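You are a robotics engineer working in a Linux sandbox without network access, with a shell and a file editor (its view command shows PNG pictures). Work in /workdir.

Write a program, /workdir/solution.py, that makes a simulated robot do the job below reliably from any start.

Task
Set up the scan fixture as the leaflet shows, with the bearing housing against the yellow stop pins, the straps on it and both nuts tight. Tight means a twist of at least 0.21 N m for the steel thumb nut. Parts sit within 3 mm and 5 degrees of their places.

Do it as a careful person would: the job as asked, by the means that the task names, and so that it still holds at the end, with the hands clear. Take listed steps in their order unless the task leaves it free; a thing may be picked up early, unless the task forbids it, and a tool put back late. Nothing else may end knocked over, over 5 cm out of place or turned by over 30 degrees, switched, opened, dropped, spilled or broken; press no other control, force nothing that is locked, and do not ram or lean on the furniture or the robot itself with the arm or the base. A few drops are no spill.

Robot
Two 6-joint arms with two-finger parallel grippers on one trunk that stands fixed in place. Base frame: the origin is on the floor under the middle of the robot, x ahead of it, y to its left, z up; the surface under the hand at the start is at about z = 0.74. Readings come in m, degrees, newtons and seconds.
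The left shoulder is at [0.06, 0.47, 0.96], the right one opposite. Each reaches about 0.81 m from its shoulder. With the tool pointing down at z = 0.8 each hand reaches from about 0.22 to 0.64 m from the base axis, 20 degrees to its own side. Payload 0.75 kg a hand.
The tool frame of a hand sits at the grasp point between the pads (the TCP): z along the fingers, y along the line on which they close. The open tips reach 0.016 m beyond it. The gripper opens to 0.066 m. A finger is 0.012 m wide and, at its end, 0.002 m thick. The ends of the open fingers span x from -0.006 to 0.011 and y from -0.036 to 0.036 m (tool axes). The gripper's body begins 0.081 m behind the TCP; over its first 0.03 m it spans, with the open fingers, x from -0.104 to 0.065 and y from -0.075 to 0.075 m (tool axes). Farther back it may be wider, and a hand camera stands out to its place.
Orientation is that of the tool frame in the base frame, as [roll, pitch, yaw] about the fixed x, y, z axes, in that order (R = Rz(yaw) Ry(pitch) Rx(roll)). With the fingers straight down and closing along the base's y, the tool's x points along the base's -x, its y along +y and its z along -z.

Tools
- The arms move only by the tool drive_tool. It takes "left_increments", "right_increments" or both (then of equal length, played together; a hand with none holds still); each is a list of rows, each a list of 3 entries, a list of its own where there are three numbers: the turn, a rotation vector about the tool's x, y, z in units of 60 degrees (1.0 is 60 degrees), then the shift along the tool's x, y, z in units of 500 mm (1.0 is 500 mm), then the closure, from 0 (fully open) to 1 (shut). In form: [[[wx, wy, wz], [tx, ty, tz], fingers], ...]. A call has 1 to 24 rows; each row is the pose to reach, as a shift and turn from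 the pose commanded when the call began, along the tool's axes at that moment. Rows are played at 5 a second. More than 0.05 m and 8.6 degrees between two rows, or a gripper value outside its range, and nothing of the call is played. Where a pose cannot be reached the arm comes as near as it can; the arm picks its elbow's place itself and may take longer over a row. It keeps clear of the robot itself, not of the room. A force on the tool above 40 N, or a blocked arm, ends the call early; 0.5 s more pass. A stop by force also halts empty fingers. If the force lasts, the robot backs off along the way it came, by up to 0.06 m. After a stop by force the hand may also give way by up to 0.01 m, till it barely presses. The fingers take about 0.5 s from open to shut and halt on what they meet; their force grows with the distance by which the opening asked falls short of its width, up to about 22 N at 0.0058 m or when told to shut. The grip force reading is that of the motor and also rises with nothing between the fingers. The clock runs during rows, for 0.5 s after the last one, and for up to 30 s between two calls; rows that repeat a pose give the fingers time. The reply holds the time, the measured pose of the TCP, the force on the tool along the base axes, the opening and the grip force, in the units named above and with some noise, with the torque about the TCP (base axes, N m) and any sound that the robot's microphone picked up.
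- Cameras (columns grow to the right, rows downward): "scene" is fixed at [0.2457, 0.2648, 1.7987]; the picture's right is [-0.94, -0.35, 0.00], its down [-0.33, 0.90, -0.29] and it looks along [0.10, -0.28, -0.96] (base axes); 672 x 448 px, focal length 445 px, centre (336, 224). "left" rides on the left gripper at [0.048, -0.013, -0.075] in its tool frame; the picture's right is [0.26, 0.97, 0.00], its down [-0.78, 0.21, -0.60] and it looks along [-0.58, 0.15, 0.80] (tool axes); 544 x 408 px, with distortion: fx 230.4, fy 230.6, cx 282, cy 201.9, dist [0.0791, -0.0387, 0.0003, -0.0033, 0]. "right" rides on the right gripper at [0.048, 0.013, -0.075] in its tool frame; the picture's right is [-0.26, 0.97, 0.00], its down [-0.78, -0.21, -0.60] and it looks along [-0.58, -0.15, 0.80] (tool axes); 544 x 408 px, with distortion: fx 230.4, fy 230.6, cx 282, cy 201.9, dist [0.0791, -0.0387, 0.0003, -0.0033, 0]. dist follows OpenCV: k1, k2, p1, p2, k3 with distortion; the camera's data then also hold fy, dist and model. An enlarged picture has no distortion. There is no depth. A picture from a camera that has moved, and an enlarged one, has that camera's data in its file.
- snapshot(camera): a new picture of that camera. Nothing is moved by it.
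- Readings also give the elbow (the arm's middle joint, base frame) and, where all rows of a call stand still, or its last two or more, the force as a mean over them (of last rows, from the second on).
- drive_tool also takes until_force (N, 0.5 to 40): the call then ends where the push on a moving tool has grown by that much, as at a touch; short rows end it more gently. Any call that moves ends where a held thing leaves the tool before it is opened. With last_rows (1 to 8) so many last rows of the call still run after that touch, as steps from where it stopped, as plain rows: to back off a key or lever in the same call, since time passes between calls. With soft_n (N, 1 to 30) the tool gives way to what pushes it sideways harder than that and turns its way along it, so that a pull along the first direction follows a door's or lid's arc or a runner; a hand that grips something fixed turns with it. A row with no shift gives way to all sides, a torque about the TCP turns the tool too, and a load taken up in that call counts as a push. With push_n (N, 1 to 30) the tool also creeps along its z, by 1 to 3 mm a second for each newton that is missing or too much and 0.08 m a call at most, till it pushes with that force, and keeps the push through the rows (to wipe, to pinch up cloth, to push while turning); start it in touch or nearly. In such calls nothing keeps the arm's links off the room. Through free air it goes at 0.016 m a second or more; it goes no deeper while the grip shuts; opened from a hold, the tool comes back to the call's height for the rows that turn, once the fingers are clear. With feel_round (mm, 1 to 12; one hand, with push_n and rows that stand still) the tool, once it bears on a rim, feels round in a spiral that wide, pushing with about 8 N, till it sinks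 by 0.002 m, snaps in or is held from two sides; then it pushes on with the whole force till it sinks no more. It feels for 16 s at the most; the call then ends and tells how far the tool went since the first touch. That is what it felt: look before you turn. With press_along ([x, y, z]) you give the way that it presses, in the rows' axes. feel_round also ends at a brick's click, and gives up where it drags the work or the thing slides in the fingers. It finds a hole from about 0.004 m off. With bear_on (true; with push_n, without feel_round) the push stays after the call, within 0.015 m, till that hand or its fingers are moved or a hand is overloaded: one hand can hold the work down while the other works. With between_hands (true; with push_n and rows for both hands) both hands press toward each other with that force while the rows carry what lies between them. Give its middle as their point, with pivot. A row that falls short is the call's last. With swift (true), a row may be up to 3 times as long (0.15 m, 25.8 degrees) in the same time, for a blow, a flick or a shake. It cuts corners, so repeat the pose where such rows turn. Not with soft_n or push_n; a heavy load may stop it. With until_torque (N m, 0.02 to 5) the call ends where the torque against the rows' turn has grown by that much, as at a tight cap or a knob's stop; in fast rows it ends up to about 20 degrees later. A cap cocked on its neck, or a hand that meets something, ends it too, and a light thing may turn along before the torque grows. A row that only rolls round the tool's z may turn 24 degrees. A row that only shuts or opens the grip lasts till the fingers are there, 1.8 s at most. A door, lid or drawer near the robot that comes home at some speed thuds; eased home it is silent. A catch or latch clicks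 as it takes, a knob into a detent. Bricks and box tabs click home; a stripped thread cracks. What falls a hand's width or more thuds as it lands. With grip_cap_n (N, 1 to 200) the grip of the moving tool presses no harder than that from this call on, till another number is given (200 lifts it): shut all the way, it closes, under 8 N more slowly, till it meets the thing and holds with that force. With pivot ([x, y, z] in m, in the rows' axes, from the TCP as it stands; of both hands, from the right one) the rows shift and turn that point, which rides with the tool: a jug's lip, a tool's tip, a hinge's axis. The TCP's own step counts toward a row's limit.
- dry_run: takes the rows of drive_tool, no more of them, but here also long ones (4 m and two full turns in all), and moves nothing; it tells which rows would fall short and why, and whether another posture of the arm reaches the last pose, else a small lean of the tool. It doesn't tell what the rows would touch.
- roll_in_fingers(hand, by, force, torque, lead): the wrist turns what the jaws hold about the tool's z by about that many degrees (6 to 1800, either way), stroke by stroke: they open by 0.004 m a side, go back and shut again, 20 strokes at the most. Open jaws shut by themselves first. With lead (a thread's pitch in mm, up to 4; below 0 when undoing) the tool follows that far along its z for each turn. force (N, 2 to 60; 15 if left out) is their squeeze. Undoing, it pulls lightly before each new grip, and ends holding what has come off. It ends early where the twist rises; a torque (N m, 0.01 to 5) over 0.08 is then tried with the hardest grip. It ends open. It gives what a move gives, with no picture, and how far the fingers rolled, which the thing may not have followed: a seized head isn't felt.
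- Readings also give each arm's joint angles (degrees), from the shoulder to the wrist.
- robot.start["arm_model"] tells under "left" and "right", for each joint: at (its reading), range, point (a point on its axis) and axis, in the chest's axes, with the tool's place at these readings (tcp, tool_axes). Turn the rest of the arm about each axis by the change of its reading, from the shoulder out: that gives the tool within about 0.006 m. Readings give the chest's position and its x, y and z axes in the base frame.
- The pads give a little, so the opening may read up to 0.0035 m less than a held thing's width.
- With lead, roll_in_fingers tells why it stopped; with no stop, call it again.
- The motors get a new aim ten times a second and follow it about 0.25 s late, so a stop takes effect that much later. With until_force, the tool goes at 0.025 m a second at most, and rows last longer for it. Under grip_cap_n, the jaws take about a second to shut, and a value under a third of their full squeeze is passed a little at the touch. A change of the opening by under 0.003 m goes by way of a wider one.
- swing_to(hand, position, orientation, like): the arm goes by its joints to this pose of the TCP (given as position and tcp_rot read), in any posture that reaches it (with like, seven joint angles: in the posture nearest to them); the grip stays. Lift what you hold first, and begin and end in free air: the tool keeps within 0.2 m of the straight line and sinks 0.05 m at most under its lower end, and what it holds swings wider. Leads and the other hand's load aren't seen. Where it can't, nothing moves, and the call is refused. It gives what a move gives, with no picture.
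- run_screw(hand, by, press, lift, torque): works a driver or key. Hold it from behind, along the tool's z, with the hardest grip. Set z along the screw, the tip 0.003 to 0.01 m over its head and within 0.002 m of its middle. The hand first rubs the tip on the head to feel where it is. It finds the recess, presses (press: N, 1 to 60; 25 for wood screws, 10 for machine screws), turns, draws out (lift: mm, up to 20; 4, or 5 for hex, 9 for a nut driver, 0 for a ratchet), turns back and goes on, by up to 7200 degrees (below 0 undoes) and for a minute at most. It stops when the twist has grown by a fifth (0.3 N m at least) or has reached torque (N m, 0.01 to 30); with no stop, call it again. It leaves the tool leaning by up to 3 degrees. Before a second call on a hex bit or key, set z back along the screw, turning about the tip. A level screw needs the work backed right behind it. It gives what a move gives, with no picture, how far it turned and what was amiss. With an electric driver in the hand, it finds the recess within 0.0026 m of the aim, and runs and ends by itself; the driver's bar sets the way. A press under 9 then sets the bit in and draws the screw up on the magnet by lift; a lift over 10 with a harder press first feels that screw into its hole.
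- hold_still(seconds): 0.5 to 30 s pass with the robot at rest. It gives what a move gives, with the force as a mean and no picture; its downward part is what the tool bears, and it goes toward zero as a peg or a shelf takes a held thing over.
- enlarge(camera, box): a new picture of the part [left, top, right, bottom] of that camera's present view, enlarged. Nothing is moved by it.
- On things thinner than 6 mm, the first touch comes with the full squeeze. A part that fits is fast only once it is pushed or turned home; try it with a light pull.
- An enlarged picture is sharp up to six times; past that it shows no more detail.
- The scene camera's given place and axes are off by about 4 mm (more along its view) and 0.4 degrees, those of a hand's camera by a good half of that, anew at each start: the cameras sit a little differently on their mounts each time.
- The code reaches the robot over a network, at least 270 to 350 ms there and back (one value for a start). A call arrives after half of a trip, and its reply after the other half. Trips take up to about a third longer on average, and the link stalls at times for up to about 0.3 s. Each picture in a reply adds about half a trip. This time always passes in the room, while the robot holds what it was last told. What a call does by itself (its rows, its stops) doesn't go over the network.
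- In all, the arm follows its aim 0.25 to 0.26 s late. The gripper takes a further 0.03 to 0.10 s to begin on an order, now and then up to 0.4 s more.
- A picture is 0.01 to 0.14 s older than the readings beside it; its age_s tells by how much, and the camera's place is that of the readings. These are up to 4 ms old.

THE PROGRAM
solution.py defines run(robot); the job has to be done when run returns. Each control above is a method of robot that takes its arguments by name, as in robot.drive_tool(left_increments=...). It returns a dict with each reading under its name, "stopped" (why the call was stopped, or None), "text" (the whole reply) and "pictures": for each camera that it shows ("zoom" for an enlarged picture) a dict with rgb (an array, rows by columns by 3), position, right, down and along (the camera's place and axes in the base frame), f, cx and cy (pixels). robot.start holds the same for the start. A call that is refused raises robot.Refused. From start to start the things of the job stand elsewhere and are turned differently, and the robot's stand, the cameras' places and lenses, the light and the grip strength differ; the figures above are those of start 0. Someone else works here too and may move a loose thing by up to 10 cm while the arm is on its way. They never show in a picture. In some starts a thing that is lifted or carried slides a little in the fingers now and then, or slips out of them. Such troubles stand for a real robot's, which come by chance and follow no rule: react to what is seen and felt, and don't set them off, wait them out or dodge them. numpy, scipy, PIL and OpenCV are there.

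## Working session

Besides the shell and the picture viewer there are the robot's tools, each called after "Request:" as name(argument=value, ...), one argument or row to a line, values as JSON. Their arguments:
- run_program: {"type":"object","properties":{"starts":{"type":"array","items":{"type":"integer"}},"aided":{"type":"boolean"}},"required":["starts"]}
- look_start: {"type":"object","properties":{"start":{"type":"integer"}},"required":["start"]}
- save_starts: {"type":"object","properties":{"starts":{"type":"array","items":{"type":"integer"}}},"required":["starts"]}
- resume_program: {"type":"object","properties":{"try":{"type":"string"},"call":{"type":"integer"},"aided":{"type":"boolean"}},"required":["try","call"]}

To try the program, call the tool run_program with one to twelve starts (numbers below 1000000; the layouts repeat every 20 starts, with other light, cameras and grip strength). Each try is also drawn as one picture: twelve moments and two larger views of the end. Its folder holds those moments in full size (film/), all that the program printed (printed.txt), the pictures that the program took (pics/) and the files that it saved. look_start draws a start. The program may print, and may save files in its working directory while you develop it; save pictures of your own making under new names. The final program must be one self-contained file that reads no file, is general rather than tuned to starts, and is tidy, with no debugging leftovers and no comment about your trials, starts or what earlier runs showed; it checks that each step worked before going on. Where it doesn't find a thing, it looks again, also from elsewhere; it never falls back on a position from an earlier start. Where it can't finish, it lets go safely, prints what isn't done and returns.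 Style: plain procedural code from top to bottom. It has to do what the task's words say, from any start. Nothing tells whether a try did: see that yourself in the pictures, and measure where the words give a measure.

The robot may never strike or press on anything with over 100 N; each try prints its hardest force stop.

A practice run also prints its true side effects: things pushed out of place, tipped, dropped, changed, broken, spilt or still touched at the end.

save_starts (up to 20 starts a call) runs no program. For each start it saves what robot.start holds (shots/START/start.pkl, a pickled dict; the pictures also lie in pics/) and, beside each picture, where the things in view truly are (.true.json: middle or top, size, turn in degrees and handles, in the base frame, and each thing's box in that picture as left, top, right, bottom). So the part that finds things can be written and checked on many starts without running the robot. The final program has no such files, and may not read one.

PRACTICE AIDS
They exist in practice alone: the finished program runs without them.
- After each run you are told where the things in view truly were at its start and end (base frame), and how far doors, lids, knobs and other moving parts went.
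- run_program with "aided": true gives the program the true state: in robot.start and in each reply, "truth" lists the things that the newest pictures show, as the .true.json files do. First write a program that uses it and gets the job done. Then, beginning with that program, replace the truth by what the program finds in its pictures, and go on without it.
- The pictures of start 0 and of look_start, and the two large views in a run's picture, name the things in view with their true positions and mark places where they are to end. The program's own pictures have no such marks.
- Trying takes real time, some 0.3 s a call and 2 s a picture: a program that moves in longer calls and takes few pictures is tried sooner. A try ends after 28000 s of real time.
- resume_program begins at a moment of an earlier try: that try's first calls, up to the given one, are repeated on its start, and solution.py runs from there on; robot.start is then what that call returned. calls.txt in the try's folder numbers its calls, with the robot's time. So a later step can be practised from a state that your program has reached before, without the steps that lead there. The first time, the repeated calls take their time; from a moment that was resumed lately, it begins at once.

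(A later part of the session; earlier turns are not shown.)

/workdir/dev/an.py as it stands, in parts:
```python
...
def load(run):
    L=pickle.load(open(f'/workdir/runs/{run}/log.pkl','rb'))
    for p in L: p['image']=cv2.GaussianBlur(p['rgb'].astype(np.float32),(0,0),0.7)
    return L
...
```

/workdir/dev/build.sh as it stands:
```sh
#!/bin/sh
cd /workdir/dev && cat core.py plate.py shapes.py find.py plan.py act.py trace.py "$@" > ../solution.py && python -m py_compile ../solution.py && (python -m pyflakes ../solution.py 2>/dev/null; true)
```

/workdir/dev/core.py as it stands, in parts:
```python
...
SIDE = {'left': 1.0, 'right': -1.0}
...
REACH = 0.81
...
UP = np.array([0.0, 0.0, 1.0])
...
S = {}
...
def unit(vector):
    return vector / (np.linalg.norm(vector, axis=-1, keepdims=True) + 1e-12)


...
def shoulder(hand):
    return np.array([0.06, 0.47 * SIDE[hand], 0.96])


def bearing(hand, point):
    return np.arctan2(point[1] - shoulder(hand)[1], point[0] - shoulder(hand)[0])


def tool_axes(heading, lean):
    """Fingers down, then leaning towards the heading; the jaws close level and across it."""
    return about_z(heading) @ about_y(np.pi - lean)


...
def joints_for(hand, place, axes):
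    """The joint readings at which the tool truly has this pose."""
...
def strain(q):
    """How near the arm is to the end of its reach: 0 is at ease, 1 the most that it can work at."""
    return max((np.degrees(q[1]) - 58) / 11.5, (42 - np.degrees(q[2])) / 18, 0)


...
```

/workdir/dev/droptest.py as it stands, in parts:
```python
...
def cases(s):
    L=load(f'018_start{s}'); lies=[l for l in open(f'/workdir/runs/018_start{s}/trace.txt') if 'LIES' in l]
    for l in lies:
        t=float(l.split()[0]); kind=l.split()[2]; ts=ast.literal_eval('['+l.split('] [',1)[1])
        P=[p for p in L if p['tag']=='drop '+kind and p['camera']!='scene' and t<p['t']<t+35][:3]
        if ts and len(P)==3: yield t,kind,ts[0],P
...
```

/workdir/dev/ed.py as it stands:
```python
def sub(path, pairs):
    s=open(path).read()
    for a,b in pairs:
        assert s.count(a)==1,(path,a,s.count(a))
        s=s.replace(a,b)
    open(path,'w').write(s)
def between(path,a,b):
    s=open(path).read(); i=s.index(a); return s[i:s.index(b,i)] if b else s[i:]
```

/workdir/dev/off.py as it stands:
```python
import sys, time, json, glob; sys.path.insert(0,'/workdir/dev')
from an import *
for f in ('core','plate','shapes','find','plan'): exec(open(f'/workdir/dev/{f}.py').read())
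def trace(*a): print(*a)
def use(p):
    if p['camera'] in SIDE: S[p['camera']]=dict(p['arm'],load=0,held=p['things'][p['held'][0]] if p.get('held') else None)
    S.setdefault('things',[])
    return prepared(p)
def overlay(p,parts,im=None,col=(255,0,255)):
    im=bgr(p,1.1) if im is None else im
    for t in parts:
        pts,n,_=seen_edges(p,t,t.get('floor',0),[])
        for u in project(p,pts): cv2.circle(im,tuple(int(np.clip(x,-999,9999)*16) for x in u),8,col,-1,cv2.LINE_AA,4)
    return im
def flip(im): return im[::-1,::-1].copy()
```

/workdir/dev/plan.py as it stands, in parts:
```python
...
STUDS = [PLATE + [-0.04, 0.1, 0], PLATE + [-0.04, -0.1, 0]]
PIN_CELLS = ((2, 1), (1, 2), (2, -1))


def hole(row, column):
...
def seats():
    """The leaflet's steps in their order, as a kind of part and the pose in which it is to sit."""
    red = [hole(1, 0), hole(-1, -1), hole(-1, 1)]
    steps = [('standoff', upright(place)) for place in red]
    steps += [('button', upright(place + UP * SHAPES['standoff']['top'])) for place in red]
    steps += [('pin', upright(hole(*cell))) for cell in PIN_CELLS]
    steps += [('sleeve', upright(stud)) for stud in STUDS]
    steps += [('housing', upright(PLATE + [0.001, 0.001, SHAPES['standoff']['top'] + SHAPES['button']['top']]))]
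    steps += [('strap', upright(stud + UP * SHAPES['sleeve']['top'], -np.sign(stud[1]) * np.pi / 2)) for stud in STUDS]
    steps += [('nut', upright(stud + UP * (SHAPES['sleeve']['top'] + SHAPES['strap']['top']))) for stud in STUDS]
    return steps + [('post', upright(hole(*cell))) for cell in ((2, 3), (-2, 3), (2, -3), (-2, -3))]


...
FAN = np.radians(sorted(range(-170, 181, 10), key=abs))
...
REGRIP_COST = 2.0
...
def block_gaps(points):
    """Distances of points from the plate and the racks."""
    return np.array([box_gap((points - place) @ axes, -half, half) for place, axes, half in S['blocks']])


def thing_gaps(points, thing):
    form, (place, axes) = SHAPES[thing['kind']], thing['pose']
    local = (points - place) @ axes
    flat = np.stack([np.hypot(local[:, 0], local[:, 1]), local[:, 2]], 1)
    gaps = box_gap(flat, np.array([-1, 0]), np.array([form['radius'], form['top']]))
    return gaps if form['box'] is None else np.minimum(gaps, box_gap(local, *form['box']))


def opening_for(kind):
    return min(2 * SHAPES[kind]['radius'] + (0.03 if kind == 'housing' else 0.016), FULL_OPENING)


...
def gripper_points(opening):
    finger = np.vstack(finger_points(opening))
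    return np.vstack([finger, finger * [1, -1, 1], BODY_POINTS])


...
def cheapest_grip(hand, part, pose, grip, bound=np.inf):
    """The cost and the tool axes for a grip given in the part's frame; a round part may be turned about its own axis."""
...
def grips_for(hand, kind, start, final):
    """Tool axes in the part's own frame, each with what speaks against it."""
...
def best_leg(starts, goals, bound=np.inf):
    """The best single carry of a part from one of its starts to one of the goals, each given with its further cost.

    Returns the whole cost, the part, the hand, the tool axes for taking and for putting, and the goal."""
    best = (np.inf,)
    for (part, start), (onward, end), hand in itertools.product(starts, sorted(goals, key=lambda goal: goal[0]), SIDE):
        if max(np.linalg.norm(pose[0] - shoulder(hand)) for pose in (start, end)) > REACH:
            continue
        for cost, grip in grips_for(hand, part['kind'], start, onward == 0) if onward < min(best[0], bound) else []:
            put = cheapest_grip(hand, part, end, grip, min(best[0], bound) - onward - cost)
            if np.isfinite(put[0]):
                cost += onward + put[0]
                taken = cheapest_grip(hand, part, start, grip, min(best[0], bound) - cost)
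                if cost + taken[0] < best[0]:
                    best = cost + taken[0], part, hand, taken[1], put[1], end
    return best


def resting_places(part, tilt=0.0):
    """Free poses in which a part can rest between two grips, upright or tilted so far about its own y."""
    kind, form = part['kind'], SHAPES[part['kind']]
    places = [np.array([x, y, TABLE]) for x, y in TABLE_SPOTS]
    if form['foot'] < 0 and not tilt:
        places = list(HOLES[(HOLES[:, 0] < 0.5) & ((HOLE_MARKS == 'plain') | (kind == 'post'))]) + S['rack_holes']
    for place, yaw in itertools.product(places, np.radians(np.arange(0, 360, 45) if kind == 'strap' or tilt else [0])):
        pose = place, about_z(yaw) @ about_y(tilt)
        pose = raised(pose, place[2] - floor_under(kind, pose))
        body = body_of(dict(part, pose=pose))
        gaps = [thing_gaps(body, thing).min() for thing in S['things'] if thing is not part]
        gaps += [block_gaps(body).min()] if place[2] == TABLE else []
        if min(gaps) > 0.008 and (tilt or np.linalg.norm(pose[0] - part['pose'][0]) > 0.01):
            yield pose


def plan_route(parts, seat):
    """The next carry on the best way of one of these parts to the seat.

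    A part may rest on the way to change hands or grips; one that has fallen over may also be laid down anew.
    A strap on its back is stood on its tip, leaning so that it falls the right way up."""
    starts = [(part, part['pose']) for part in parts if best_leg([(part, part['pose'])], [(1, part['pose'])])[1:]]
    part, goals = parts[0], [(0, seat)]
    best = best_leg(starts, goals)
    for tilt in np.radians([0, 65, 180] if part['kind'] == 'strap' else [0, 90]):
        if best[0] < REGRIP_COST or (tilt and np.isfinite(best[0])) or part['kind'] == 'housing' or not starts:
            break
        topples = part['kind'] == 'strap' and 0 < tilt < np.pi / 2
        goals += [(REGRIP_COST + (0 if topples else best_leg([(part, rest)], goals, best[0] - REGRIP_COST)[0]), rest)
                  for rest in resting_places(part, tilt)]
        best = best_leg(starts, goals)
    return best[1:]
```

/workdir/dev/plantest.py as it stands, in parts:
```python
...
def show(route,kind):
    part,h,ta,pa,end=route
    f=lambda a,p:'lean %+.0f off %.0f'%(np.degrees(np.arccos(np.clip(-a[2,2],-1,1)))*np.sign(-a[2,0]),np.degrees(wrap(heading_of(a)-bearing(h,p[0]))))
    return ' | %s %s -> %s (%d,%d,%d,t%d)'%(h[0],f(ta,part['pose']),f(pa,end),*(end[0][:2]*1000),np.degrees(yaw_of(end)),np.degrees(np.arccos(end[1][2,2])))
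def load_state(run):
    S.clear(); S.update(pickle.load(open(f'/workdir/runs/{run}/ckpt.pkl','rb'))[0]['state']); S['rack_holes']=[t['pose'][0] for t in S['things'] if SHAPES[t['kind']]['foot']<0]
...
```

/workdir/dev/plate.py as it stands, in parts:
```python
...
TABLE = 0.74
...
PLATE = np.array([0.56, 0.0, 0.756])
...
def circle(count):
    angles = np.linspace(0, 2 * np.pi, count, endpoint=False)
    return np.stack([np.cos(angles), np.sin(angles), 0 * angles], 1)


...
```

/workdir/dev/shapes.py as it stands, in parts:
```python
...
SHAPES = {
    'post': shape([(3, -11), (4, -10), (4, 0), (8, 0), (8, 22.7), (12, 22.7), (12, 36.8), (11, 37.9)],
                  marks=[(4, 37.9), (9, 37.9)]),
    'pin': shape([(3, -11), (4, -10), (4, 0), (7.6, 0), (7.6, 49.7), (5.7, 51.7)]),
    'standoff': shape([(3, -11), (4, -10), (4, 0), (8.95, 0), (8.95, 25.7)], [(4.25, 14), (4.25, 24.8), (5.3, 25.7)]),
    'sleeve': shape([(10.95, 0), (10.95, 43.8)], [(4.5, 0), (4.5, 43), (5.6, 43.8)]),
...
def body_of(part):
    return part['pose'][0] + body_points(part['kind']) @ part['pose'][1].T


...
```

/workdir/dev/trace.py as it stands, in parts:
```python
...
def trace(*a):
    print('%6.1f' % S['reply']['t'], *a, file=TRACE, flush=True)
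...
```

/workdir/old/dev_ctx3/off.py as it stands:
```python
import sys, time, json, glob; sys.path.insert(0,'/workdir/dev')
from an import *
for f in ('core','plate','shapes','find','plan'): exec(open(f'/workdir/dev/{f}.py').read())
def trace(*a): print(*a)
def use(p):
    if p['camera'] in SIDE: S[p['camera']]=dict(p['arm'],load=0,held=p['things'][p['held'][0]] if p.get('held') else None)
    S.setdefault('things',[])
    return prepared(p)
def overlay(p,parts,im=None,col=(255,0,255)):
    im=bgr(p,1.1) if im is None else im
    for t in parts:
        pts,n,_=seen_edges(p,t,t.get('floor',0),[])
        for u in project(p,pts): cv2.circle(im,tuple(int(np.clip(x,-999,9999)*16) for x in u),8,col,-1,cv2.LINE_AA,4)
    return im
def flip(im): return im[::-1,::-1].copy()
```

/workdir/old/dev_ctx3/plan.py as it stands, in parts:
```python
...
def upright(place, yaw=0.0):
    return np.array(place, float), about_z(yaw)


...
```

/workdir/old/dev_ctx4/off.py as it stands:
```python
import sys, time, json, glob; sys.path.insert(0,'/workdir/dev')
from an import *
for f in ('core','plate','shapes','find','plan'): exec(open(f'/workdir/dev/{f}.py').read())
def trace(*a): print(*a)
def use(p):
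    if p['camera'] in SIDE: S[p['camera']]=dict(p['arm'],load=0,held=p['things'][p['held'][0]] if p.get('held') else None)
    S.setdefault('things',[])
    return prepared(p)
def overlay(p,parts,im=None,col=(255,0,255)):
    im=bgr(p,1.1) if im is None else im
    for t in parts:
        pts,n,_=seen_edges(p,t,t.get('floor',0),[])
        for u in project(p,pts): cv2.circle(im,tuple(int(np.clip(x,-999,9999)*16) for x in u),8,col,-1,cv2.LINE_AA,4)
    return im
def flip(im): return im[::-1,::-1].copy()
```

```bash
cd /workdir; for s in 7 10 11 13 28 29 32 36 5 6; do echo "-- $s"; grep "hop\|  housing \[" runs/018_start$s/trace.txt | grep -B1 "  housing \[" | grep -v '^--' | cut -c8-150; done
```

```text
-- 7
   hop [0.05 0.09 1.03] 0.24 [-0.81 -0.57 -1.16] [-6.3, 5.8, 5.1]
   housing [559.85   1.57 793.68] 89.71 [ 0.36 -0.97  0.76] 0.63 [([0.557, 0.002, 0.814], -90.0, 0)]
   hop [0.5  0.9  0.15] 0.08 [-1.17 -1.36 -1.28] [-5.1, 4.9, 4.6]
   housing [560.87   2.22 793.67] 86.12 [-3.21  0.65  2.2 ] 0.58 [([0.558, 0.003, 0.814], -94.0, 0)]
   hop [-0.94  0.5   0.01] -0.01 [ 0.09 -0.77  0.1 ] [1.6, -2.4, 6.6]
   housing [559.79   1.85 793.69] 90.85 [ 1.17 -2.06 -0.02] 0.58 [([0.558, 0.002, 0.814], -89.0, 0)]
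   hop [-0.08 -0.06 -0.26] 0.15 [-0.67 -0.27 -0.89] [-1.0, 1.9, 5.1]
   housing [562.96  -0.26 793.64] 90.43 [-2.26  0.38 -2.86] 0.55 [([0.56, 0.0, 0.814], -90.0, 0)]
   hop [ 0.11 -0.1  -0.21] -0.04 [-1.08 -0.37 -1.02] [-8.3, 7.9, 5.9]
   housing [559.66   1.56 793.66] 88.44 [-0.33 -0.09  1.84] 0.64 [([0.557, 0.002, 0.814], -92.0, 0)]
   hop [-0.14  0.54 -0.29] -0.14 [-0.84 -0.86 -0.65] [-2.2, 2.4, 5.4]
   housing [560.45   1.4  793.67] 85.97 [-2.96  1.59  2.66] 0.59 [([0.558, 0.002, 0.814], -94.0, 0)]
-- 10
   hop [0.06 0.31 0.25] 0.29 [-0.62 -0.96 -1.03] [-9.7, 8.4, 2.9]
   housing [561.61   0.49 793.67] -0.44 [-1.51  0.2  -0.9 ] 0.71 [([0.559, 0.001, 0.814], -90.0, 0)]
   hop [-0.25  0.73 -0.2 ] -0.01 [-0.61 -1.17 -0.6 ] [-6.8, 6.2, 4.5]
   housing [560.14   1.11 793.69] -1.04 [-0.45  0.    0.99] 0.73 [([0.558, 0.001, 0.814], -91.0, 0)]
   hop [-0.25  0.04 -0.06] 0.13 [-0.4  -0.54 -0.58] [-9.4, 8.5, 4.6]
   housing [561.5    0.52 793.69] -0.05 [-1.14 -0.09 -1.07] 0.68 [([0.559, 0.001, 0.814], -90.0, 0)]
-- 11
   hop [-0.14  0.38  0.82] 0.24 [-0.45 -0.88 -0.79] [-7.4, 6.5, 4.7]
   housing [560.65   1.36 793.73] 0.37 [-0.   -1.21 -0.51] 0.67 [([0.558, 0.002, 0.814], -90.0, 0)]
-- 13
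   hop [0.23 0.08 1.23] -0.05 [-1.07 -0.54 -1.  ] [-10.3, 7.6, 4.2]
   housing [560.52   0.93 793.7 ] -0.11 [-0.2  -0.45 -0.04] 0.67 [([0.558, 0.002, 0.814], -90.0, 0)]
-- 28
   hop [-0.62  0.45  0.73] 0.32 [ 0.22 -1.13 -0.23] [-6.4, 5.6, 3.9]
   housing [560.39   1.43 793.64] 88.93 [-0.73 -0.3   0.77] 0.68 [([0.558, 0.002, 0.814], -91.0, 0)]
   hop [-0.27 -0.36 -0.03] 0.04 [-0.68 -0.08 -0.74] [-1.5, 1.4, 5.2]
   housing [560.45  -0.05 793.69] 88.86 [-0.86  1.22  0.72] 0.69 [([0.558, 0.0, 0.814], -91.0, 0)]
   hop [0.11 0.31 0.03] 0.07 [-1.06 -0.6  -1.18] [6.1, -6.2, 7.7]
   housing [559.97   1.38 793.67] 86.51 [-2.07  1.31  2.8 ] 0.65 [([0.557, 0.002, 0.814], -94.0, 0)]
   hop [-0.26 -0.15 -0.05] -0.09 [-0.72 -0.18 -0.6 ] [-6.2, 7.7, 6.3]
   housing [560.78   1.15 793.71] 90.3 [-0.18 -0.96 -0.6 ] 0.64 [([0.558, 0.001, 0.814], -90.0, 0)]
-- 29
   hop [-0.22 -0.37  2.66] 0.17 [-0.58 -0.09 -0.82] [-5.2, 5.5, 4.5]
   housing [560.01   0.76 793.69] 90.47 [ 0.71 -0.69  0.05] 0.75 [([0.558, 0.001, 0.814], -90.0, 0)]
   hop [-1.05  0.96 -0.04] 0.06 [ 0.35 -1.36  0.26] [-12.7, 10.2, 4.7]
   housing [559.11   2.94 793.69] 89.4 [ 0.89 -2.12  1.74] 0.73 [([0.557, 0.003, 0.814], -91.0, 0)]
   hop [-0.83  0.67  0.34] 0.08 [ 0.02 -1.08 -0.09] [-6.8, 5.6, 4.5]
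   housing [560.67   0.83 793.7 ] 89.37 [-0.7   0.    0.18] 0.72 [([0.558, 0.001, 0.814], -91.0, 0)]
-- 32
   hop [ 0.12 -0.    1.49] 0.12 [-0.75 -0.56 -0.92] [-8.3, 9.3, 4.1]
   housing [560.21   0.83 793.64] 89.11 [-0.43  0.18  0.81] 0.69 [([0.558, 0.001, 0.814], -91.0, 0)]
   hop [-0.75  0.07 -0.16] -0.12 [-0.2  -0.4  -0.03] [0.2, -0.2, 5.8]
   housing [559.16   1.14 793.67] 86.68 [-1.15  1.49  3.49] 0.63 [([0.557, 0.002, 0.814], -93.0, 0)]
   hop [ 0.31 -0.05  0.07] -0.0 [-1.19 -0.27 -1.19] [-8.7, 7.4, 4.8]
   housing [560.81   1.25 793.69] 87.41 [-2.24  0.84  1.38] 0.62 [([0.558, 0.002, 0.814], -93.0, 0)]
   hop [0.03 0.57 0.06] 0.23 [-0.74 -1.12 -1.07] [-6.0, 6.1, 5.8]
   housing [561.05   1.83 793.68] 87.17 [-2.64  0.4   1.32] 0.62 [([0.559, 0.002, 0.814], -93.0, 0)]
   hop [-0.42 -0.13  0.1 ] -0.05 [-0.64 -0.16 -0.58] [1.6, -0.9, 8.4]
   housing [560.19   1.11 793.61] 89.56 [-0.09 -0.41  0.53] 0.66 [([0.558, 0.002, 0.814], -91.0, 0)]
-- 36
   hop [ 0.2  -0.23  1.91] 0.15 [-0.97 -0.27 -1.17] [-5.3, 5.3, 4.1]
   housing [562.84  -0.23 793.7 ] -0.31 [-2.66  0.83 -2.23] 0.7 [([0.56, 0.0, 0.814], -90.0, 0)]
   hop [-0.25  0.84 -0.07] -0.09 [-0.7  -1.07 -0.57] [-3.2, 2.7, 4.9]
   housing [561.52   2.12 793.7 ] -1.4 [-2.07 -0.81 -0.11] 0.69 [([0.559, 0.003, 0.814], -91.0, 0)]
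   hop [0.09 0.36 0.37] -0.05 [-1.12 -0.71 -1.05] [-2.9, 2.2, 5.5]
   housing [560.49   1.62 793.72] -3.51 [-2.59  1.05  2.31] 0.71 [([0.558, 0.002, 0.814], -94.0, 0)]
   hop [-0.56  0.6   0.2 ] 0.13 [-0.29 -0.99 -0.48] [-3.6, 3.9, 6.5]
   housing [560.23   2.4  793.7 ] -0.68 [-0.28 -1.53  0.67] 0.71 [([0.558, 0.003, 0.814], -91.0, 0)]
   hop [-0.44 -0.05  0.04] -0.32 [-0.49 -0.31 -0.05] [-7.8, 6.6, 6.4]
   housing [560.54   0.55 793.72] -2.68 [-2.07  1.61  1.66] 0.69 [([0.558, 0.001, 0.814], -93.0, 0)]
   hop [ 0.1  -0.19  0.2 ] -0.34 [-1.38  0.01 -0.9 ] [-5.1, 4.0, 7.5]
   housing [560.67   1.19 793.73] -3.58 [-2.85  1.52  2.15] 0.69 [([0.558, 0.002, 0.814], -94.0, 0)]
-- 5
   hop [ 0.34 -0.27  0.66] 0.01 [-1.15 -0.12 -1.16] [2.8, -2.6, 6.2]
   housing [561.05   0.5  793.72] -0.15 [-0.75  0.   -0.55] 0.75 [([0.559, 0.001, 0.814], -90.0, 0)]
-- 6
   hop [-0.62  0.77  2.23] -0.08 [-0.18 -1.12 -0.07] [-10.1, 11.1, 4.3]
   housing [561.59  -0.36 793.71] 88.78 [-2.07  1.56 -0.37] 0.66 [([0.559, 0.0, 0.814], -91.0, 0)]
   hop [-0.45  0.05 -0.03] -0.12 [-0.52 -0.34 -0.35] [-2.1, 2.4, 5.2]
   housing [561.09   0.89 793.68] 88.56 [-1.7   0.46  0.31] 0.66 [([0.559, 0.001, 0.814], -91.0, 0)]
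   hop [0.12 0.8  0.06] 0.17 [-0.82 -1.26 -1.06] [-7.1, 6.2, 4.1]
   housing [563.84   0.35 793.7 ] 88.66 [-4.39  0.87 -2.52] 0.64 [([0.561, 0.001, 0.814], -91.0, 0)]
   hop [-0.2   0.52  0.42] -0.11 [-0.61 -0.97 -0.45] [-7.5, 9.0, 5.4]
   housing [559.54   2.37 793.67] 89.51 [ 0.53 -1.63  1.22] 0.67 [([0.557, 0.003, 0.814], -91.0, 0)]
   hop [-0.2  -0.38  0.03] 0.2 [-0.36 -0.17 -0.64] [-8.5, 9.0, 4.5]
   housing [561.43   0.29 793.68] 88.43 [-2.15  1.14  0.04] 0.68 [([0.559, 0.001, 0.814], -92.0, 0)]
   hop [-0.21 -0.03 -0.06] -0.2 [-0.83 -0.24 -0.55] [-5.8, 5.0, 5.8]
   housing [559.05   1.64 793.66] 84.21 [-2.93  2.49  5.14] 0.61 [([0.556, 0.002, 0.814], -96.0, 0)]
```

```bash
cd /workdir; cat dev/droptest.py; python - <<'E'
import re,ast,numpy as np
for s in (1,3,5,6):
    for l in open(f'runs/018_start{s}/trace.txt'):
        if 'LIES' in l:
            k=l.split()[2]; f=np.array([float(x) for x in re.search(r'from \[(.*?)\]',l).group(1).split()])
            ts=ast.literal_eval(l[l.index('] [')+2:])
            if ts: c=np.array(ts[0]['centre'])*1000; print(s,k,f.round(),c.round(),'d %.0f'%np.linalg.norm((c-f)[:2]),'tilt',ts[0].get('tilt'))
            else: print(s,k,f.round(),'none')
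E
grep -h "DROPPED\|left the tool\|SOUND" runs/01[0-8]*/trace.txt | sort | uniq -c | sort -rn | cut -c1-200| head -12
```

```text
exec(open('/workdir/dev/off.py').read()); exec(open('/workdir/dev/fallen.py').read())
import ast
def cases(s):
    L=load(f'018_start{s}'); lies=[l for l in open(f'/workdir/runs/018_start{s}/trace.txt') if 'LIES' in l]
    for l in lies:
        t=float(l.split()[0]); kind=l.split()[2]; ts=ast.literal_eval('['+l.split('] [',1)[1])
        P=[p for p in L if p['tag']=='drop '+kind and p['camera']!='scene' and t<p['t']<t+35][:3]
        if ts and len(P)==3: yield t,kind,ts[0],P
def setup(P):
    S['things']=P[0]['things']; S['blocks']=P[0]['blocks']; S['reply']={'t':0}
    return [use(p) for p in P]
def centre(part):
    f=SHAPES[part['kind']]; return part['pose'][0]+part['pose'][1]@np.array([0.0189*(part['kind']=='strap'),0,(f['foot']+f['top'])/2])
if __name__=='__main__':
  rng=np.random.default_rng(0)
  for s in sys.argv[1:]:
    for t,kind,truth,P in cases(s):
        P=setup(P); c=np.array(truth['centre'])+[0.0022,0,0]; t0=time.time()
        fits=find_fallen(P,kind,np.r_[c[:2]+rng.uniform(-0.02,0.02,2),TABLE],0.06)
        good=[np.linalg.norm(centre(f)-c)<0.005 for f in fits]
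        b=max(range(len(fits)),key=lambda i:fits[i]['match']); f=fits[b]
        wrong=max([f['match'] for f in fits if np.linalg.norm(centre(f)-c)>0.015],default=0)
        print(s,round(t),kind,'tilt',truth['tilt'],'| best #%d %.2f off %.1f tilt %.0f | first good %s | best far %.2f | %.0fs'%(b,f['match'],np.linalg.norm(centre(f)-c)*1000,np.degrees(np.arccos(np.clip(f['pose'][1][2,2],-1,1))),good.index(True) if any(good) else None,wrong,time.time()-t0),flush=True)
        pickle.dump(fits,open(f'/tmp/fits_{s}_{round(t)}.pkl','wb'))
1 standoff [484. 210. 860.] [488. 195. 749.] d 16 tilt 90
1 standoff [501. 223. 862.] [502. 222. 758.] d 1 tilt 0
1 standoff [496. 180. 861.] [447. 203. 749.] d 54 tilt 90
1 button [570.  71. 861.] [549.  81. 764.] d 23 tilt 90
1 button [434. 305. 798.] [442. 304. 769.] d 9 tilt 90
1 button [418. 260. 820.] [436. 256. 769.] d 18 tilt 90
1 pin [ 497. -191.  863.] [ 491. -154.  748.] d 37 tilt 90
1 pin [ 490. -112.  862.] [ 444. -164.  748.] d 69 tilt 90
1 pin [ 536. -215.  824.] [ 531. -216.  781.] d 5 tilt 0
1 sleeve [ 592. -298.  851.] none
1 sleeve [ 561. -164.  849.] [ 519. -157.  751.] d 43 tilt 90
1 strap [ 627. -191.  846.] [ 619. -211.  745.] d 22 tilt 0
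1 strap [ 639. -287.  847.] none
1 nut [ 448. -132.  851.] none
1 nut [ 720. -336.  832.] none
1 post [ 449. -303.  858.] [ 418. -329.  763.] d 41 tilt 125
1 post [ 469. -105.  861.] [ 467. -105.  780.] d 2 tilt 0
1 post [ 484. -205.  857.] [ 483. -204.  774.] d 2 tilt 0
1 post [ 474. -248.  799.] [ 462. -271.  771.] d 26 tilt 80
1 housing [645. 291. 760.] [643. 291. 760.] d 2 tilt 0
3 standoff [520.  35. 859.] [562. -22. 774.] d 71 tilt 180
3 standoff [416. 130. 801.] [415. 129. 769.] d 2 tilt 0
3 standoff [427. 178. 820.] [426. 177. 769.] d 1 tilt 0
3 button [368. 139. 839.] [367. 141. 762.] d 2 tilt 0
3 button [359.  93. 821.] [357.  98. 767.] d 5 tilt 42
3 button [453. 115. 861.] [442. 109. 748.] d 12 tilt 64
3 pin [ 491. -189.  860.] [ 489. -189.  771.] d 2 tilt 0
3 pin [ 498. -217.  863.] [ 520. -197.  748.] d 30 tilt 90
3 pin [ 510. -244.  800.] [ 520. -245.  785.] d 10 tilt 23
3 sleeve [ 600. -236.  795.] none
3 sleeve [ 694. -145.  791.] [ 687. -150.  751.] d 9 tilt 90
3 strap [ 611. -282.  842.] none
3 strap [ 570. -124.  844.] [ 544. -375.  757.] d 252 tilt 155
3 post [ 455. -309.  860.] none
3 post [ 455. -337.  858.] [ 575. -345.  764.] d 121 tilt 180
3 post [ 454. -292.  819.] [ 511. -280.  785.] d 58 tilt 180
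3 post [ 460. -211.  860.] [ 459. -194.  761.] d 17 tilt 118
3 housing [586. 176. 845.] [585. 180. 771.] d 4 tilt 8
5 strap [ 452. -147.  850.] [ 503. -205.  745.] d 77 tilt 0
5 strap [511. -78. 849.] [424. -46. 745.] d 92 tilt 0
5 nut [ 595. -307.  773.] none
5 nut [ 486. -109.  850.] none
5 post [ 406. -235.  860.] [ 375. -212.  750.] d 38 tilt 80
5 post [ 439. -188.  860.] none
5 post [ 465. -216.  860.] [ 511. -263.  750.] d 66 tilt 80
5 post [ 412. -295.  840.] [ 293. -323.  750.] d 123 tilt 80
6 strap [ 664. -157.  851.] [ 674. -189.  745.] d 33 tilt 0
6 strap [ 570. -211.  850.] [ 570. -231.  745.] d 20 tilt 0
6 nut [ 531. -263.  849.] none
6 nut [ 570. -368.  817.] none
6 post [ 466. -113.  859.] [ 464. -112.  780.] d 2 tilt 0
6 post [ 429. -255.  860.] [ 430. -254.  785.] d 2 tilt 0
6 post [ 493. -222.  862.] [ 492. -221.  764.] d 1 tilt 0
6 post [ 392. -237.  840.] [ 452. -221.  785.] d 62 tilt 180
      1 1221.5 stopped right stopped in row 3 (right hand): the held thing left the tool; the commanded pose is now the measured one
      1 1178.1 stopped right stopped in row 1 (right hand): the held thing left the tool; the commanded pose is now the measured one
      1 1118.5 SOUND heard: thud
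      1  981.5 SOUND heard: thud
      1  935.0 SOUND heard: thud
      1  880.2 SOUND heard: thud
      1  857.5 SOUND heard: thud
      1  842.1 SOUND heard: thud
      1  800.7 SOUND heard: thud
      1  777.6 stopped right stopped in row 9 (right hand): the held thing left the tool; the commanded pose is now the measured one
      1  734.0 SOUND heard: thud
      1  712.3 SOUND heard: thud
```

```bash
cd /workdir; cp -r dev old/dev_ctx5; cat dev/ed.py dev/an.py dev/plantest.py; ls /tmp/fits_* | wc -l; for s in 7 11 28 29 32 36 5 6; do grep -c stroke runs/018_start$s/trace.txt; done; grep -h TROUBLE runs/018*/trace.txt
```

```text
def sub(path, pairs):
    s=open(path).read()
    for a,b in pairs:
        assert s.count(a)==1,(path,a,s.count(a))
        s=s.replace(a,b)
    open(path,'w').write(s)
def between(path,a,b):
    s=open(path).read(); i=s.index(a); return s[i:s.index(b,i)] if b else s[i:]
import sys, pickle, numpy as np, cv2
sys.path.insert(0,'/workdir')
from tile import tile
np.set_printoptions(precision=2,suppress=True,linewidth=190)
def load(run):
    L=pickle.load(open(f'/workdir/runs/{run}/log.pkl','rb'))
    for p in L: p['image']=cv2.GaussianBlur(p['rgb'].astype(np.float32),(0,0),0.7)
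    return L
def bgr(p,gain=1.0): return np.clip(p['rgb'][:,:,::-1]*gain,0,255).astype('u1').copy()
exec(open('/workdir/dev/off.py').read())
trace=lambda *a:None
import pickle
def show(route,kind):
    part,h,ta,pa,end=route
    f=lambda a,p:'lean %+.0f off %.0f'%(np.degrees(np.arccos(np.clip(-a[2,2],-1,1)))*np.sign(-a[2,0]),np.degrees(wrap(heading_of(a)-bearing(h,p[0]))))
    return ' | %s %s -> %s (%d,%d,%d,t%d)'%(h[0],f(ta,part['pose']),f(pa,end),*(end[0][:2]*1000),np.degrees(yaw_of(end)),np.degrees(np.arccos(end[1][2,2])))
def load_state(run):
    S.clear(); S.update(pickle.load(open(f'/workdir/runs/{run}/ckpt.pkl','rb'))[0]['state']); S['rack_holes']=[t['pose'][0] for t in S['things'] if SHAPES[t['kind']]['foot']<0]
if __name__=='__main__':
  for s in sys.argv[1:]:
    load_state(s); print(s)
    for kind,seat in seats():
        out=''; t0=time.time()
        if kind=='housing': seat=upright(seat[0],np.round(yaw_of(loose(kind)[0]['pose'])/(np.pi/2))*np.pi/2)
        for _ in range(3):
            r=plan_route(loose(kind),seat)
            if not r: out+=' NONE'; break
            out+=show(r,kind); t=r[0]; t['pose']=r[4]
            if r[4] is seat: t['state']='set'; break
        print('  %-8s %2.0fs'%(kind,time.time()-t0),out)
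42
17
17
16
16
16
16
0
0
 861.0 TROUBLE the strap does not go in
 841.4 TROUBLE the housing does not come to lie against the pins
1618.5 TROUBLE the post does not go in
 850.8 TROUBLE the housing does not come to lie against the pins
 953.4 TROUBLE the housing does not come to lie against the pins
```

```bash
cd /workdir/dev; python - <<'E'
from ed import *
# --- plan: nut seats at the thread's start, no strap toppling
sub('plan.py',[
("PIN_CELLS = ((2, 1), (1, 2), (2, -1))\n","PIN_CELLS = ((2, 1), (1, 2), (2, -1))\nNUT_TRAVEL = 0.0075\n"),
("[('nut', upright(stud + UP * (SHAPES['sleeve']['top'] + SHAPES['strap']['top']))) for stud in STUDS]",
 "[('nut', upright(stud + UP * (SHAPES['sleeve']['top'] + SHAPES['strap']['top'] + NUT_TRAVEL))) for stud in STUDS]"),
(between('plan.py',"    A part may rest on the way",None),
'''    A part may rest on the way to change hands or grips; one that has fallen over may also be laid down anew."""
    starts = [(part, part['pose']) for part in parts if best_leg([(part, part['pose'])], [(1, part['pose'])])[1:]]
    part, goals = parts[0], [(0, seat)]
    best = best_leg(starts, goals)
    for tilt in (0, np.pi / 2):
        if best[0] < REGRIP_COST or (tilt and np.isfinite(best[0])) or part['kind'] == 'housing' or not starts:
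            break
        goals += [(REGRIP_COST + best_leg([(part, rest)], goals, best[0] - REGRIP_COST)[0], rest)
                  for rest in resting_places(part, tilt)]
        best = best_leg(starts, goals)
    return best[1:]
''')])
E
sed -i "s/('core','plate','shapes','find','plan')/('core','plate','shapes','find','plan','fallen')/" off.py
sed -i "s/plan.py act.py/plan.py fallen.py act.py/" build.sh
cat > routetest.py <<'E'
exec(open('/workdir/dev/plantest.py').read().split("if __name__")[0])
exec(open('/workdir/dev/droptest.py').read().split("\n",1)[1].split("if __name__")[0])
trace=lambda *a:None
for s in sys.argv[1:]:
    load_state(f'018_start{s}'); keep=dict(S)
    for t,kind,truth,P in cases(s):
        if kind=='housing': continue
        S['things']=[dict(x) for x in P[0]['things']]; S['blocks']=P[0]['blocks']
        f=max(pickle.load(open(f'/tmp/fits_{s}_{round(t)}.pkl','rb')),key=lambda f:f['match']); S['things'].append(f)
        seat=[x for k,x in seats() if k==kind][0]; out=''; t0=time.time(); start=f['pose']
        for _ in range(4):
            r=plan_route([f],seat)
            if not r: out+=' NONE'; break
            out+=show(r,kind); f['pose']=r[4]
            if r[4] is seat: break
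        print(s,round(t),kind,(start[0]*1000).round(),'t%d'%np.degrees(np.arccos(np.clip(start[1][2,2],-1,1))),'%.0fs'%(time.time()-t0),out,flush=True)
E
(python routetest.py 1 5 > /tmp/r1.txt 2>&1 &) ; python routetest.py 3 6 > /tmp/r2.txt 2>&1; sleep 20; cat /tmp/r1.txt /tmp/r2.txt
```

```text
Still running in the background as job /tmp/bash_jobs.1000/27a64e5a4670 (pid 6162).
```

```bash
cat /tmp/r1.txt /tmp/r2.txt
```

```text
1 125 standoff [486. 201. 748.] t88 102s  | l lean +7 off -22 -> lean +6 off 16 (340,-30,-45,t90) | r lean -34 off -103 -> lean +56 off -30 (600,0,0,t0)
1 168 standoff [504. 222. 750.] t0 3s  | l lean -1 off 10 -> lean +0 off 20 (480,80,0,t0) | r lean +42 off 20 -> lean +42 off -10 (600,0,0,t0)
1 209 standoff [457. 202. 748.] t90 0s  NONE
1 253 button [553.  80. 764.] t90 80s  | l lean +18 off 9 -> lean +18 off -25 (330,-100,90,t90) | r lean -38 off 36 -> lean +52 off 30 (600,0,0,t0)
1 297 button [444. 304. 768.] t90 0s  | l lean -42 off 15 -> lean +48 off 10 (600,0,0,t0)
1 337 button [438. 256. 768.] t90 0s  | l lean -38 off 17 -> lean +52 off 20 (600,0,0,t0)
1 378 pin [ 473. -155.  748.] t89 0s  NONE
1 419 pin [ 465. -155.  748.] t90 107s  | r lean +6 off -13 -> lean +6 off -14 (380,70,-135,t90) | l lean -42 off -84 -> lean +48 off -10 (640,40,0,t0)
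1 461 pin [ 534. -216.  761.] t0 1s  | r lean +3 off 0 -> lean +3 off -10 (480,-80,0,t0) | l lean +48 off 20 -> lean +48 off -10 (640,40,0,t0)
1 528 sleeve [ 499. -156.  752.] t90 0s  NONE
1 578 strap [ 626. -192.  740.] t1 2s  | r lean +20 off 40 -> lean +21 off 17 (310,30,-90,t0) | l lean +6 off -30 -> lean +6 off -51 (520,100,-90,t0)
1 699 post [ 431. -327.  770.] t125 109s  | r lean +9 off -13 -> lean -26 off -58 (340,-30,180,t90) | l lean -30 off -119 -> lean +60 off -20 (640,120,0,t0)
1 742 post [ 469. -105.  768.] t0 0s  | l lean +39 off 0 -> lean +39 off 0 (640,120,0,t0)
1 783 post [ 485. -204.  761.] t0 1s  | r lean +6 off 10 -> lean +6 off 0 (480,-40,0,t0) | l lean +30 off 0 -> lean +30 off 0 (640,120,0,t0)
1 823 post [ 466. -258.  768.] t80 1s  | r lean -20 off -123 -> lean +60 off 10 (480,-40,0,t0) | l lean +30 off 0 -> lean +30 off 0 (640,120,0,t0)
5 667 strap [ 491. -218.  741.] t1 7s  | r lean -1 off -7 -> lean +0 off -76 (380,0,0,t0) | l lean +6 off 56 -> lean +6 off -51 (520,100,-90,t0)
5 722 strap [443. -37. 741.] t0 12s  | r lean +6 off -49 -> lean +6 off 2 (340,-30,-90,t0) | l lean +6 off -29 -> lean +6 off -51 (520,100,-90,t0)
5 819 post [ 364. -213.  749.] t80 0s  NONE
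5 888 post [ 503. -255.  749.] t80 1s  | r lean -28 off -65 -> lean +52 off -20 (369,157,0,t0) | l lean +30 off -30 -> lean +30 off 0 (640,120,0,t0)
5 928 post [ 283. -326.  749.] t79 1s  | r lean -36 off -20 -> lean +44 off -10 (369,157,0,t0) | l lean +30 off -30 -> lean +30 off 0 (640,120,0,t0)
3 120 standoff [564. -22. 782.] t179 111s  | l lean +52 off 30 -> lean -38 off 60 (310,30,180,t90) | r lean -42 off 117 -> lean +48 off -10 (600,0,0,t0)
3 163 standoff [418. 130. 760.] t1 0s  | l lean +43 off 30 -> lean +42 off 10 (600,0,0,t0)
3 203 standoff [418. 129. 760.] t1 0s  | l lean +42 off -30 -> lean +42 off 10 (600,0,0,t0)
3 246 button [370. 141. 761.] t4 0s  | l lean +42 off 20 -> lean +39 off 0 (600,0,0,t0)
3 289 button [370. 142. 760.] t5 0s  | l lean +35 off -40 -> lean +39 off 0 (600,0,0,t0)
3 330 button [448. 114. 750.] t32 0s  NONE
3 371 pin [ 491. -189.  752.] t0 1s  | r lean +3 off 0 -> lean +3 off -10 (480,-80,0,t0) | l lean +42 off 10 -> lean +42 off -10 (640,40,0,t0)
3 414 pin [ 498. -214.  748.] t89 0s  NONE
3 456 pin [ 514. -245.  767.] t23 2s  | r lean -11 off -19 -> lean +12 off 0 (480,-80,0,t0) | l lean +42 off 10 -> lean +42 off -10 (640,40,0,t0)
3 527 sleeve [ 676. -167.  753.] t90 0s  NONE
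3 615 strap [ 561. -382.  745.] t25 1s  | r lean -11 off -28 -> lean +16 off 27 (310,30,-90,t0) | l lean +3 off -30 -> lean +3 off -51 (520,100,-90,t0)
3 720 post [ 577. -346.  779.] t179 114s  | r lean -40 off -90 -> lean +50 off -13 (340,-30,44,t90) | l lean -30 off 106 -> lean +60 off -20 (640,120,0,t0)
3 766 post [ 514. -280.  799.] t179 114s  | r lean -40 off -70 -> lean +50 off -13 (340,-30,44,t90) | l lean -30 off 106 -> lean +60 off -20 (640,120,0,t0)
3 807 post [ 458. -205.  768.] t118 122s  | r lean -10 off 40 -> lean +18 off -63 (310,30,0,t90) | l lean -30 off 60 -> lean +60 off -20 (640,120,0,t0)
6 888 strap [ 686. -172.  740.] t1 8s  | r lean +44 off 15 -> lean +45 off 19 (520,100,-90,t0)
6 943 strap [ 570. -212.  740.] t0 3s  | r lean +0 off 72 -> lean +0 off 27 (310,30,-90,t0) | l lean +3 off -30 -> lean +3 off -51 (520,100,-90,t0)
6 1037 post [ 466. -112.  767.] t0 0s  | l lean +36 off 0 -> lean +36 off 0 (640,120,0,t0)
6 1084 post [ 432. -254.  772.] t0 1s  | r lean +6 off -20 -> lean +6 off 0 (480,-40,0,t0) | l lean +24 off 0 -> lean +24 off 0 (640,120,0,t0)
6 1125 post [ 494. -221.  751.] t0 1s  | r lean +6 off 0 -> lean +6 off 0 (480,-40,0,t0) | l lean +24 off 0 -> lean +24 off 0 (640,120,0,t0)
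```

```bash
cd /workdir/dev; python - <<'E'
from ed import *
sub('plan.py',[
(between('plan.py',"    best = (np.inf,)\n    for (part, start), (onward","\n\ndef resting_places"),
'''    best = (np.inf,)
    for (part, start), hand, final in itertools.product(starts, SIDE, (True, False)):
        ends = [(onward, end) for onward, end in sorted(goals, key=lambda goal: goal[0]) if (onward == 0) == final
                and max(np.linalg.norm(pose[0] - shoulder(hand)) for pose in (start, end)) < REACH]
        for cost, grip in grips_for(hand, part['kind'], start, final) if ends else []:
            taking, take_axes = cheapest_grip(hand, part, start, grip, bound - cost - ends[0][0])
            for onward, end in ends:
                if cost + taking + onward >= bound:
                    break
                putting, put_axes = cheapest_grip(hand, part, end, grip, bound - cost - taking - onward)
                if cost + taking + onward + putting < bound:
                    bound = cost + taking + onward + putting
                    best = bound, part, hand, take_axes, put_axes, end
    return best
'''),
('''        body = body_of(dict(part, pose=pose))
        gaps = [thing_gaps(body, thing).min() for thing in S['things'] if thing is not part]
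        gaps += [block_gaps(body).min()] if place[2] == TABLE else []
        if min(gaps) > 0.008 and (tilt or np.linalg.norm(pose[0] - part['pose'][0]) > 0.01):
''','''        room = room_round(body_of(dict(part, pose=pose)), part, place[2])
        if room > 0.008 and (tilt or np.linalg.norm(pose[0] - part['pose'][0]) > 0.01):
'''),
('''def opening_for(kind):''','''def room_round(points, part, floor):
    """How far points over this floor are from all things but the part, and from the sides of the plate and the racks."""
    gaps = [thing_gaps(points, thing).min() for thing in S['things'] if thing is not part]
    return min(gaps + [block_gaps(points).min() if floor < PLATE[2] - 0.003 else np.inf])


def opening_for(kind):'''),
])
open('plan.py','a').write('''

def plan_rake(part):
    """For a part too hemmed in to be gripped: a hand, its pose with the shut tips on the part, and the way to draw it."""
    body = body_of(part)
    floor, top = body[:, 2].min(), body[body[:, 2] > body[:, 2].max() - 0.0015].mean(0)
    inward = unit(np.array([0.42, 0.2 * np.sign(top[1]), top[2]]) - top)
    stroke = max(circle(16) * 0.03, key=lambda way: min(room_round(body + 0.7 * way, part, floor), 0.03) + 0.1 * way @ inward)

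    def cost(choice):
        hand, (place, axes) = choice
        room = min(room_round(place + shift + gripper_points(0) @ axes.T, part, floor) for shift in (0, stroke))
        return 3 * strain(joints_for(hand, place, axes)) ** 3 + axes[2, 2] - 200 * min(room, 0.008)

    choices = [(hand, (top - axes @ [0.003, 0, 0.016], axes))
               for hand, turn, lean in itertools.product(SIDE, FAN[:13] * 1.5, np.radians(np.arange(0, 50, 8)))
               for axes in [tool_axes(bearing(hand, top) + turn, lean)]]
    return *min(choices, key=cost), stroke
''')
sub('routetest.py',[("if not r: out+=' NONE'; break","""if not r:
                h,pose,st=plan_rake(f); out+=' RAKE %s lean %.0f strain %.2f %s'%(h,np.degrees(np.arccos(-pose[1][2,2])),strain(joints_for(h,*pose)),(st*1000).round()); f['pose']=(f['pose'][0]+st*0.45,f['pose'][1]); continue""")])
E
(timeout 550 python routetest.py 1 5 > /tmp/r1.txt 2>&1 &) ; timeout 550 python routetest.py 3 > /tmp/r2.txt 2>&1; sleep 20; grep -h "RAKE\|[0-9][0-9]s \|Error" /tmp/r1.txt /tmp/r2.txt
```

```text
1 125 standoff [486. 201. 748.] t88 29s  | l lean +7 off -22 -> lean +6 off 16 (340,-30,-45,t90) | r lean -34 off -103 -> lean +56 off -30 (600,0,0,t0)
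1 209 standoff [457. 202. 748.] t90 3s  RAKE left lean 0 strain 0.00 [-11. -28.   0.] | l lean +51 off 32 -> lean -40 off -40 (496,335,0,t0) | l lean +45 off -20 -> lean +45 off 10 (600,0,0,t0)
1 253 button [553.  80. 764.] t90 20s  | l lean +18 off 9 -> lean +18 off -25 (330,-100,90,t90) | r lean -38 off 36 -> lean +52 off 30 (600,0,0,t0)
1 378 pin [ 473. -155.  748.] t89 4s  RAKE right lean 0 strain 0.00 [-28. -11.   0.] RAKE right lean 0 strain 0.00 [-30.   0.   0.] RAKE right lean 8 strain 0.00 [-30.   0.   0.] RAKE right lean 0 strain 0.00 [-30.   0.   0.]
1 419 pin [ 465. -155.  748.] t90 29s  | r lean +6 off -13 -> lean +6 off -14 (380,70,-135,t90) | l lean -42 off -84 -> lean +48 off -10 (640,40,0,t0)
1 528 sleeve [ 499. -156.  752.] t90 3s  RAKE right lean 0 strain 0.00 [ 28. -11.   0.] RAKE right lean 0 strain 0.00 [-30.   0.   0.] RAKE right lean 0 strain 0.00 [-30.   0.   0.] RAKE right lean 0 strain 0.00 [-30.   0.   0.]
1 699 post [ 431. -327.  770.] t125 24s  | r lean +9 off -13 -> lean -26 off -58 (340,-30,180,t90) | l lean -30 off -119 -> lean +60 off -20 (640,120,0,t0)
5 819 post [ 364. -213.  749.] t80 3s  RAKE right lean 0 strain 0.00 [ 0. 30.  0.] RAKE right lean 0 strain 0.00 [ 0. 30.  0.] | r lean -28 off -40 -> lean +52 off -20 (369,157,0,t0) | l lean +30 off -30 -> lean +30 off 0 (640,120,0,t0)
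3 120 standoff [564. -22. 782.] t179 33s  | l lean +52 off 30 -> lean -38 off 60 (310,30,180,t90) | r lean -42 off 117 -> lean +48 off -10 (600,0,0,t0)
3 330 button [448. 114. 750.] t32 4s  RAKE left lean 0 strain 0.00 [ -0. -30.   0.] RAKE left lean 0 strain 0.00 [ 0. 30.  0.] RAKE left lean 0 strain 0.00 [ -0. -30.   0.] RAKE left lean 0 strain 0.00 [ 0. 30.  0.]
3 414 pin [ 498. -214.  748.] t89 27s  RAKE right lean 0 strain 0.00 [-11.  28.   0.] | r lean -6 off 2 -> lean -6 off 117 (310,30,180,t90) | l lean -38 off -120 -> lean +52 off -20 (640,40,0,t0)
3 527 sleeve [ 676. -167.  753.] t90 18s  RAKE right lean 48 strain 0.28 [-11. -28.   0.] | r lean +50 off 28 -> lean +50 off -13 (340,-30,44,t90) | l lean -30 off 106 -> lean +60 off -20 (520,100,0,t0)
3 720 post [ 577. -346.  779.] t179 28s  | r lean -40 off -90 -> lean +50 off -13 (340,-30,44,t90) | l lean -30 off 106 -> lean +60 off -20 (640,120,0,t0)
3 766 post [ 514. -280.  799.] t179 27s  | r lean -40 off -70 -> lean +50 off -13 (340,-30,44,t90) | l lean -30 off 106 -> lean +60 off -20 (640,120,0,t0)
3 807 post [ 458. -205.  768.] t118 25s  | r lean -10 off 40 -> lean +18 off -63 (310,30,0,t90) | l lean -30 off 60 -> lean +60 off -20 (640,120,0,t0)
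```

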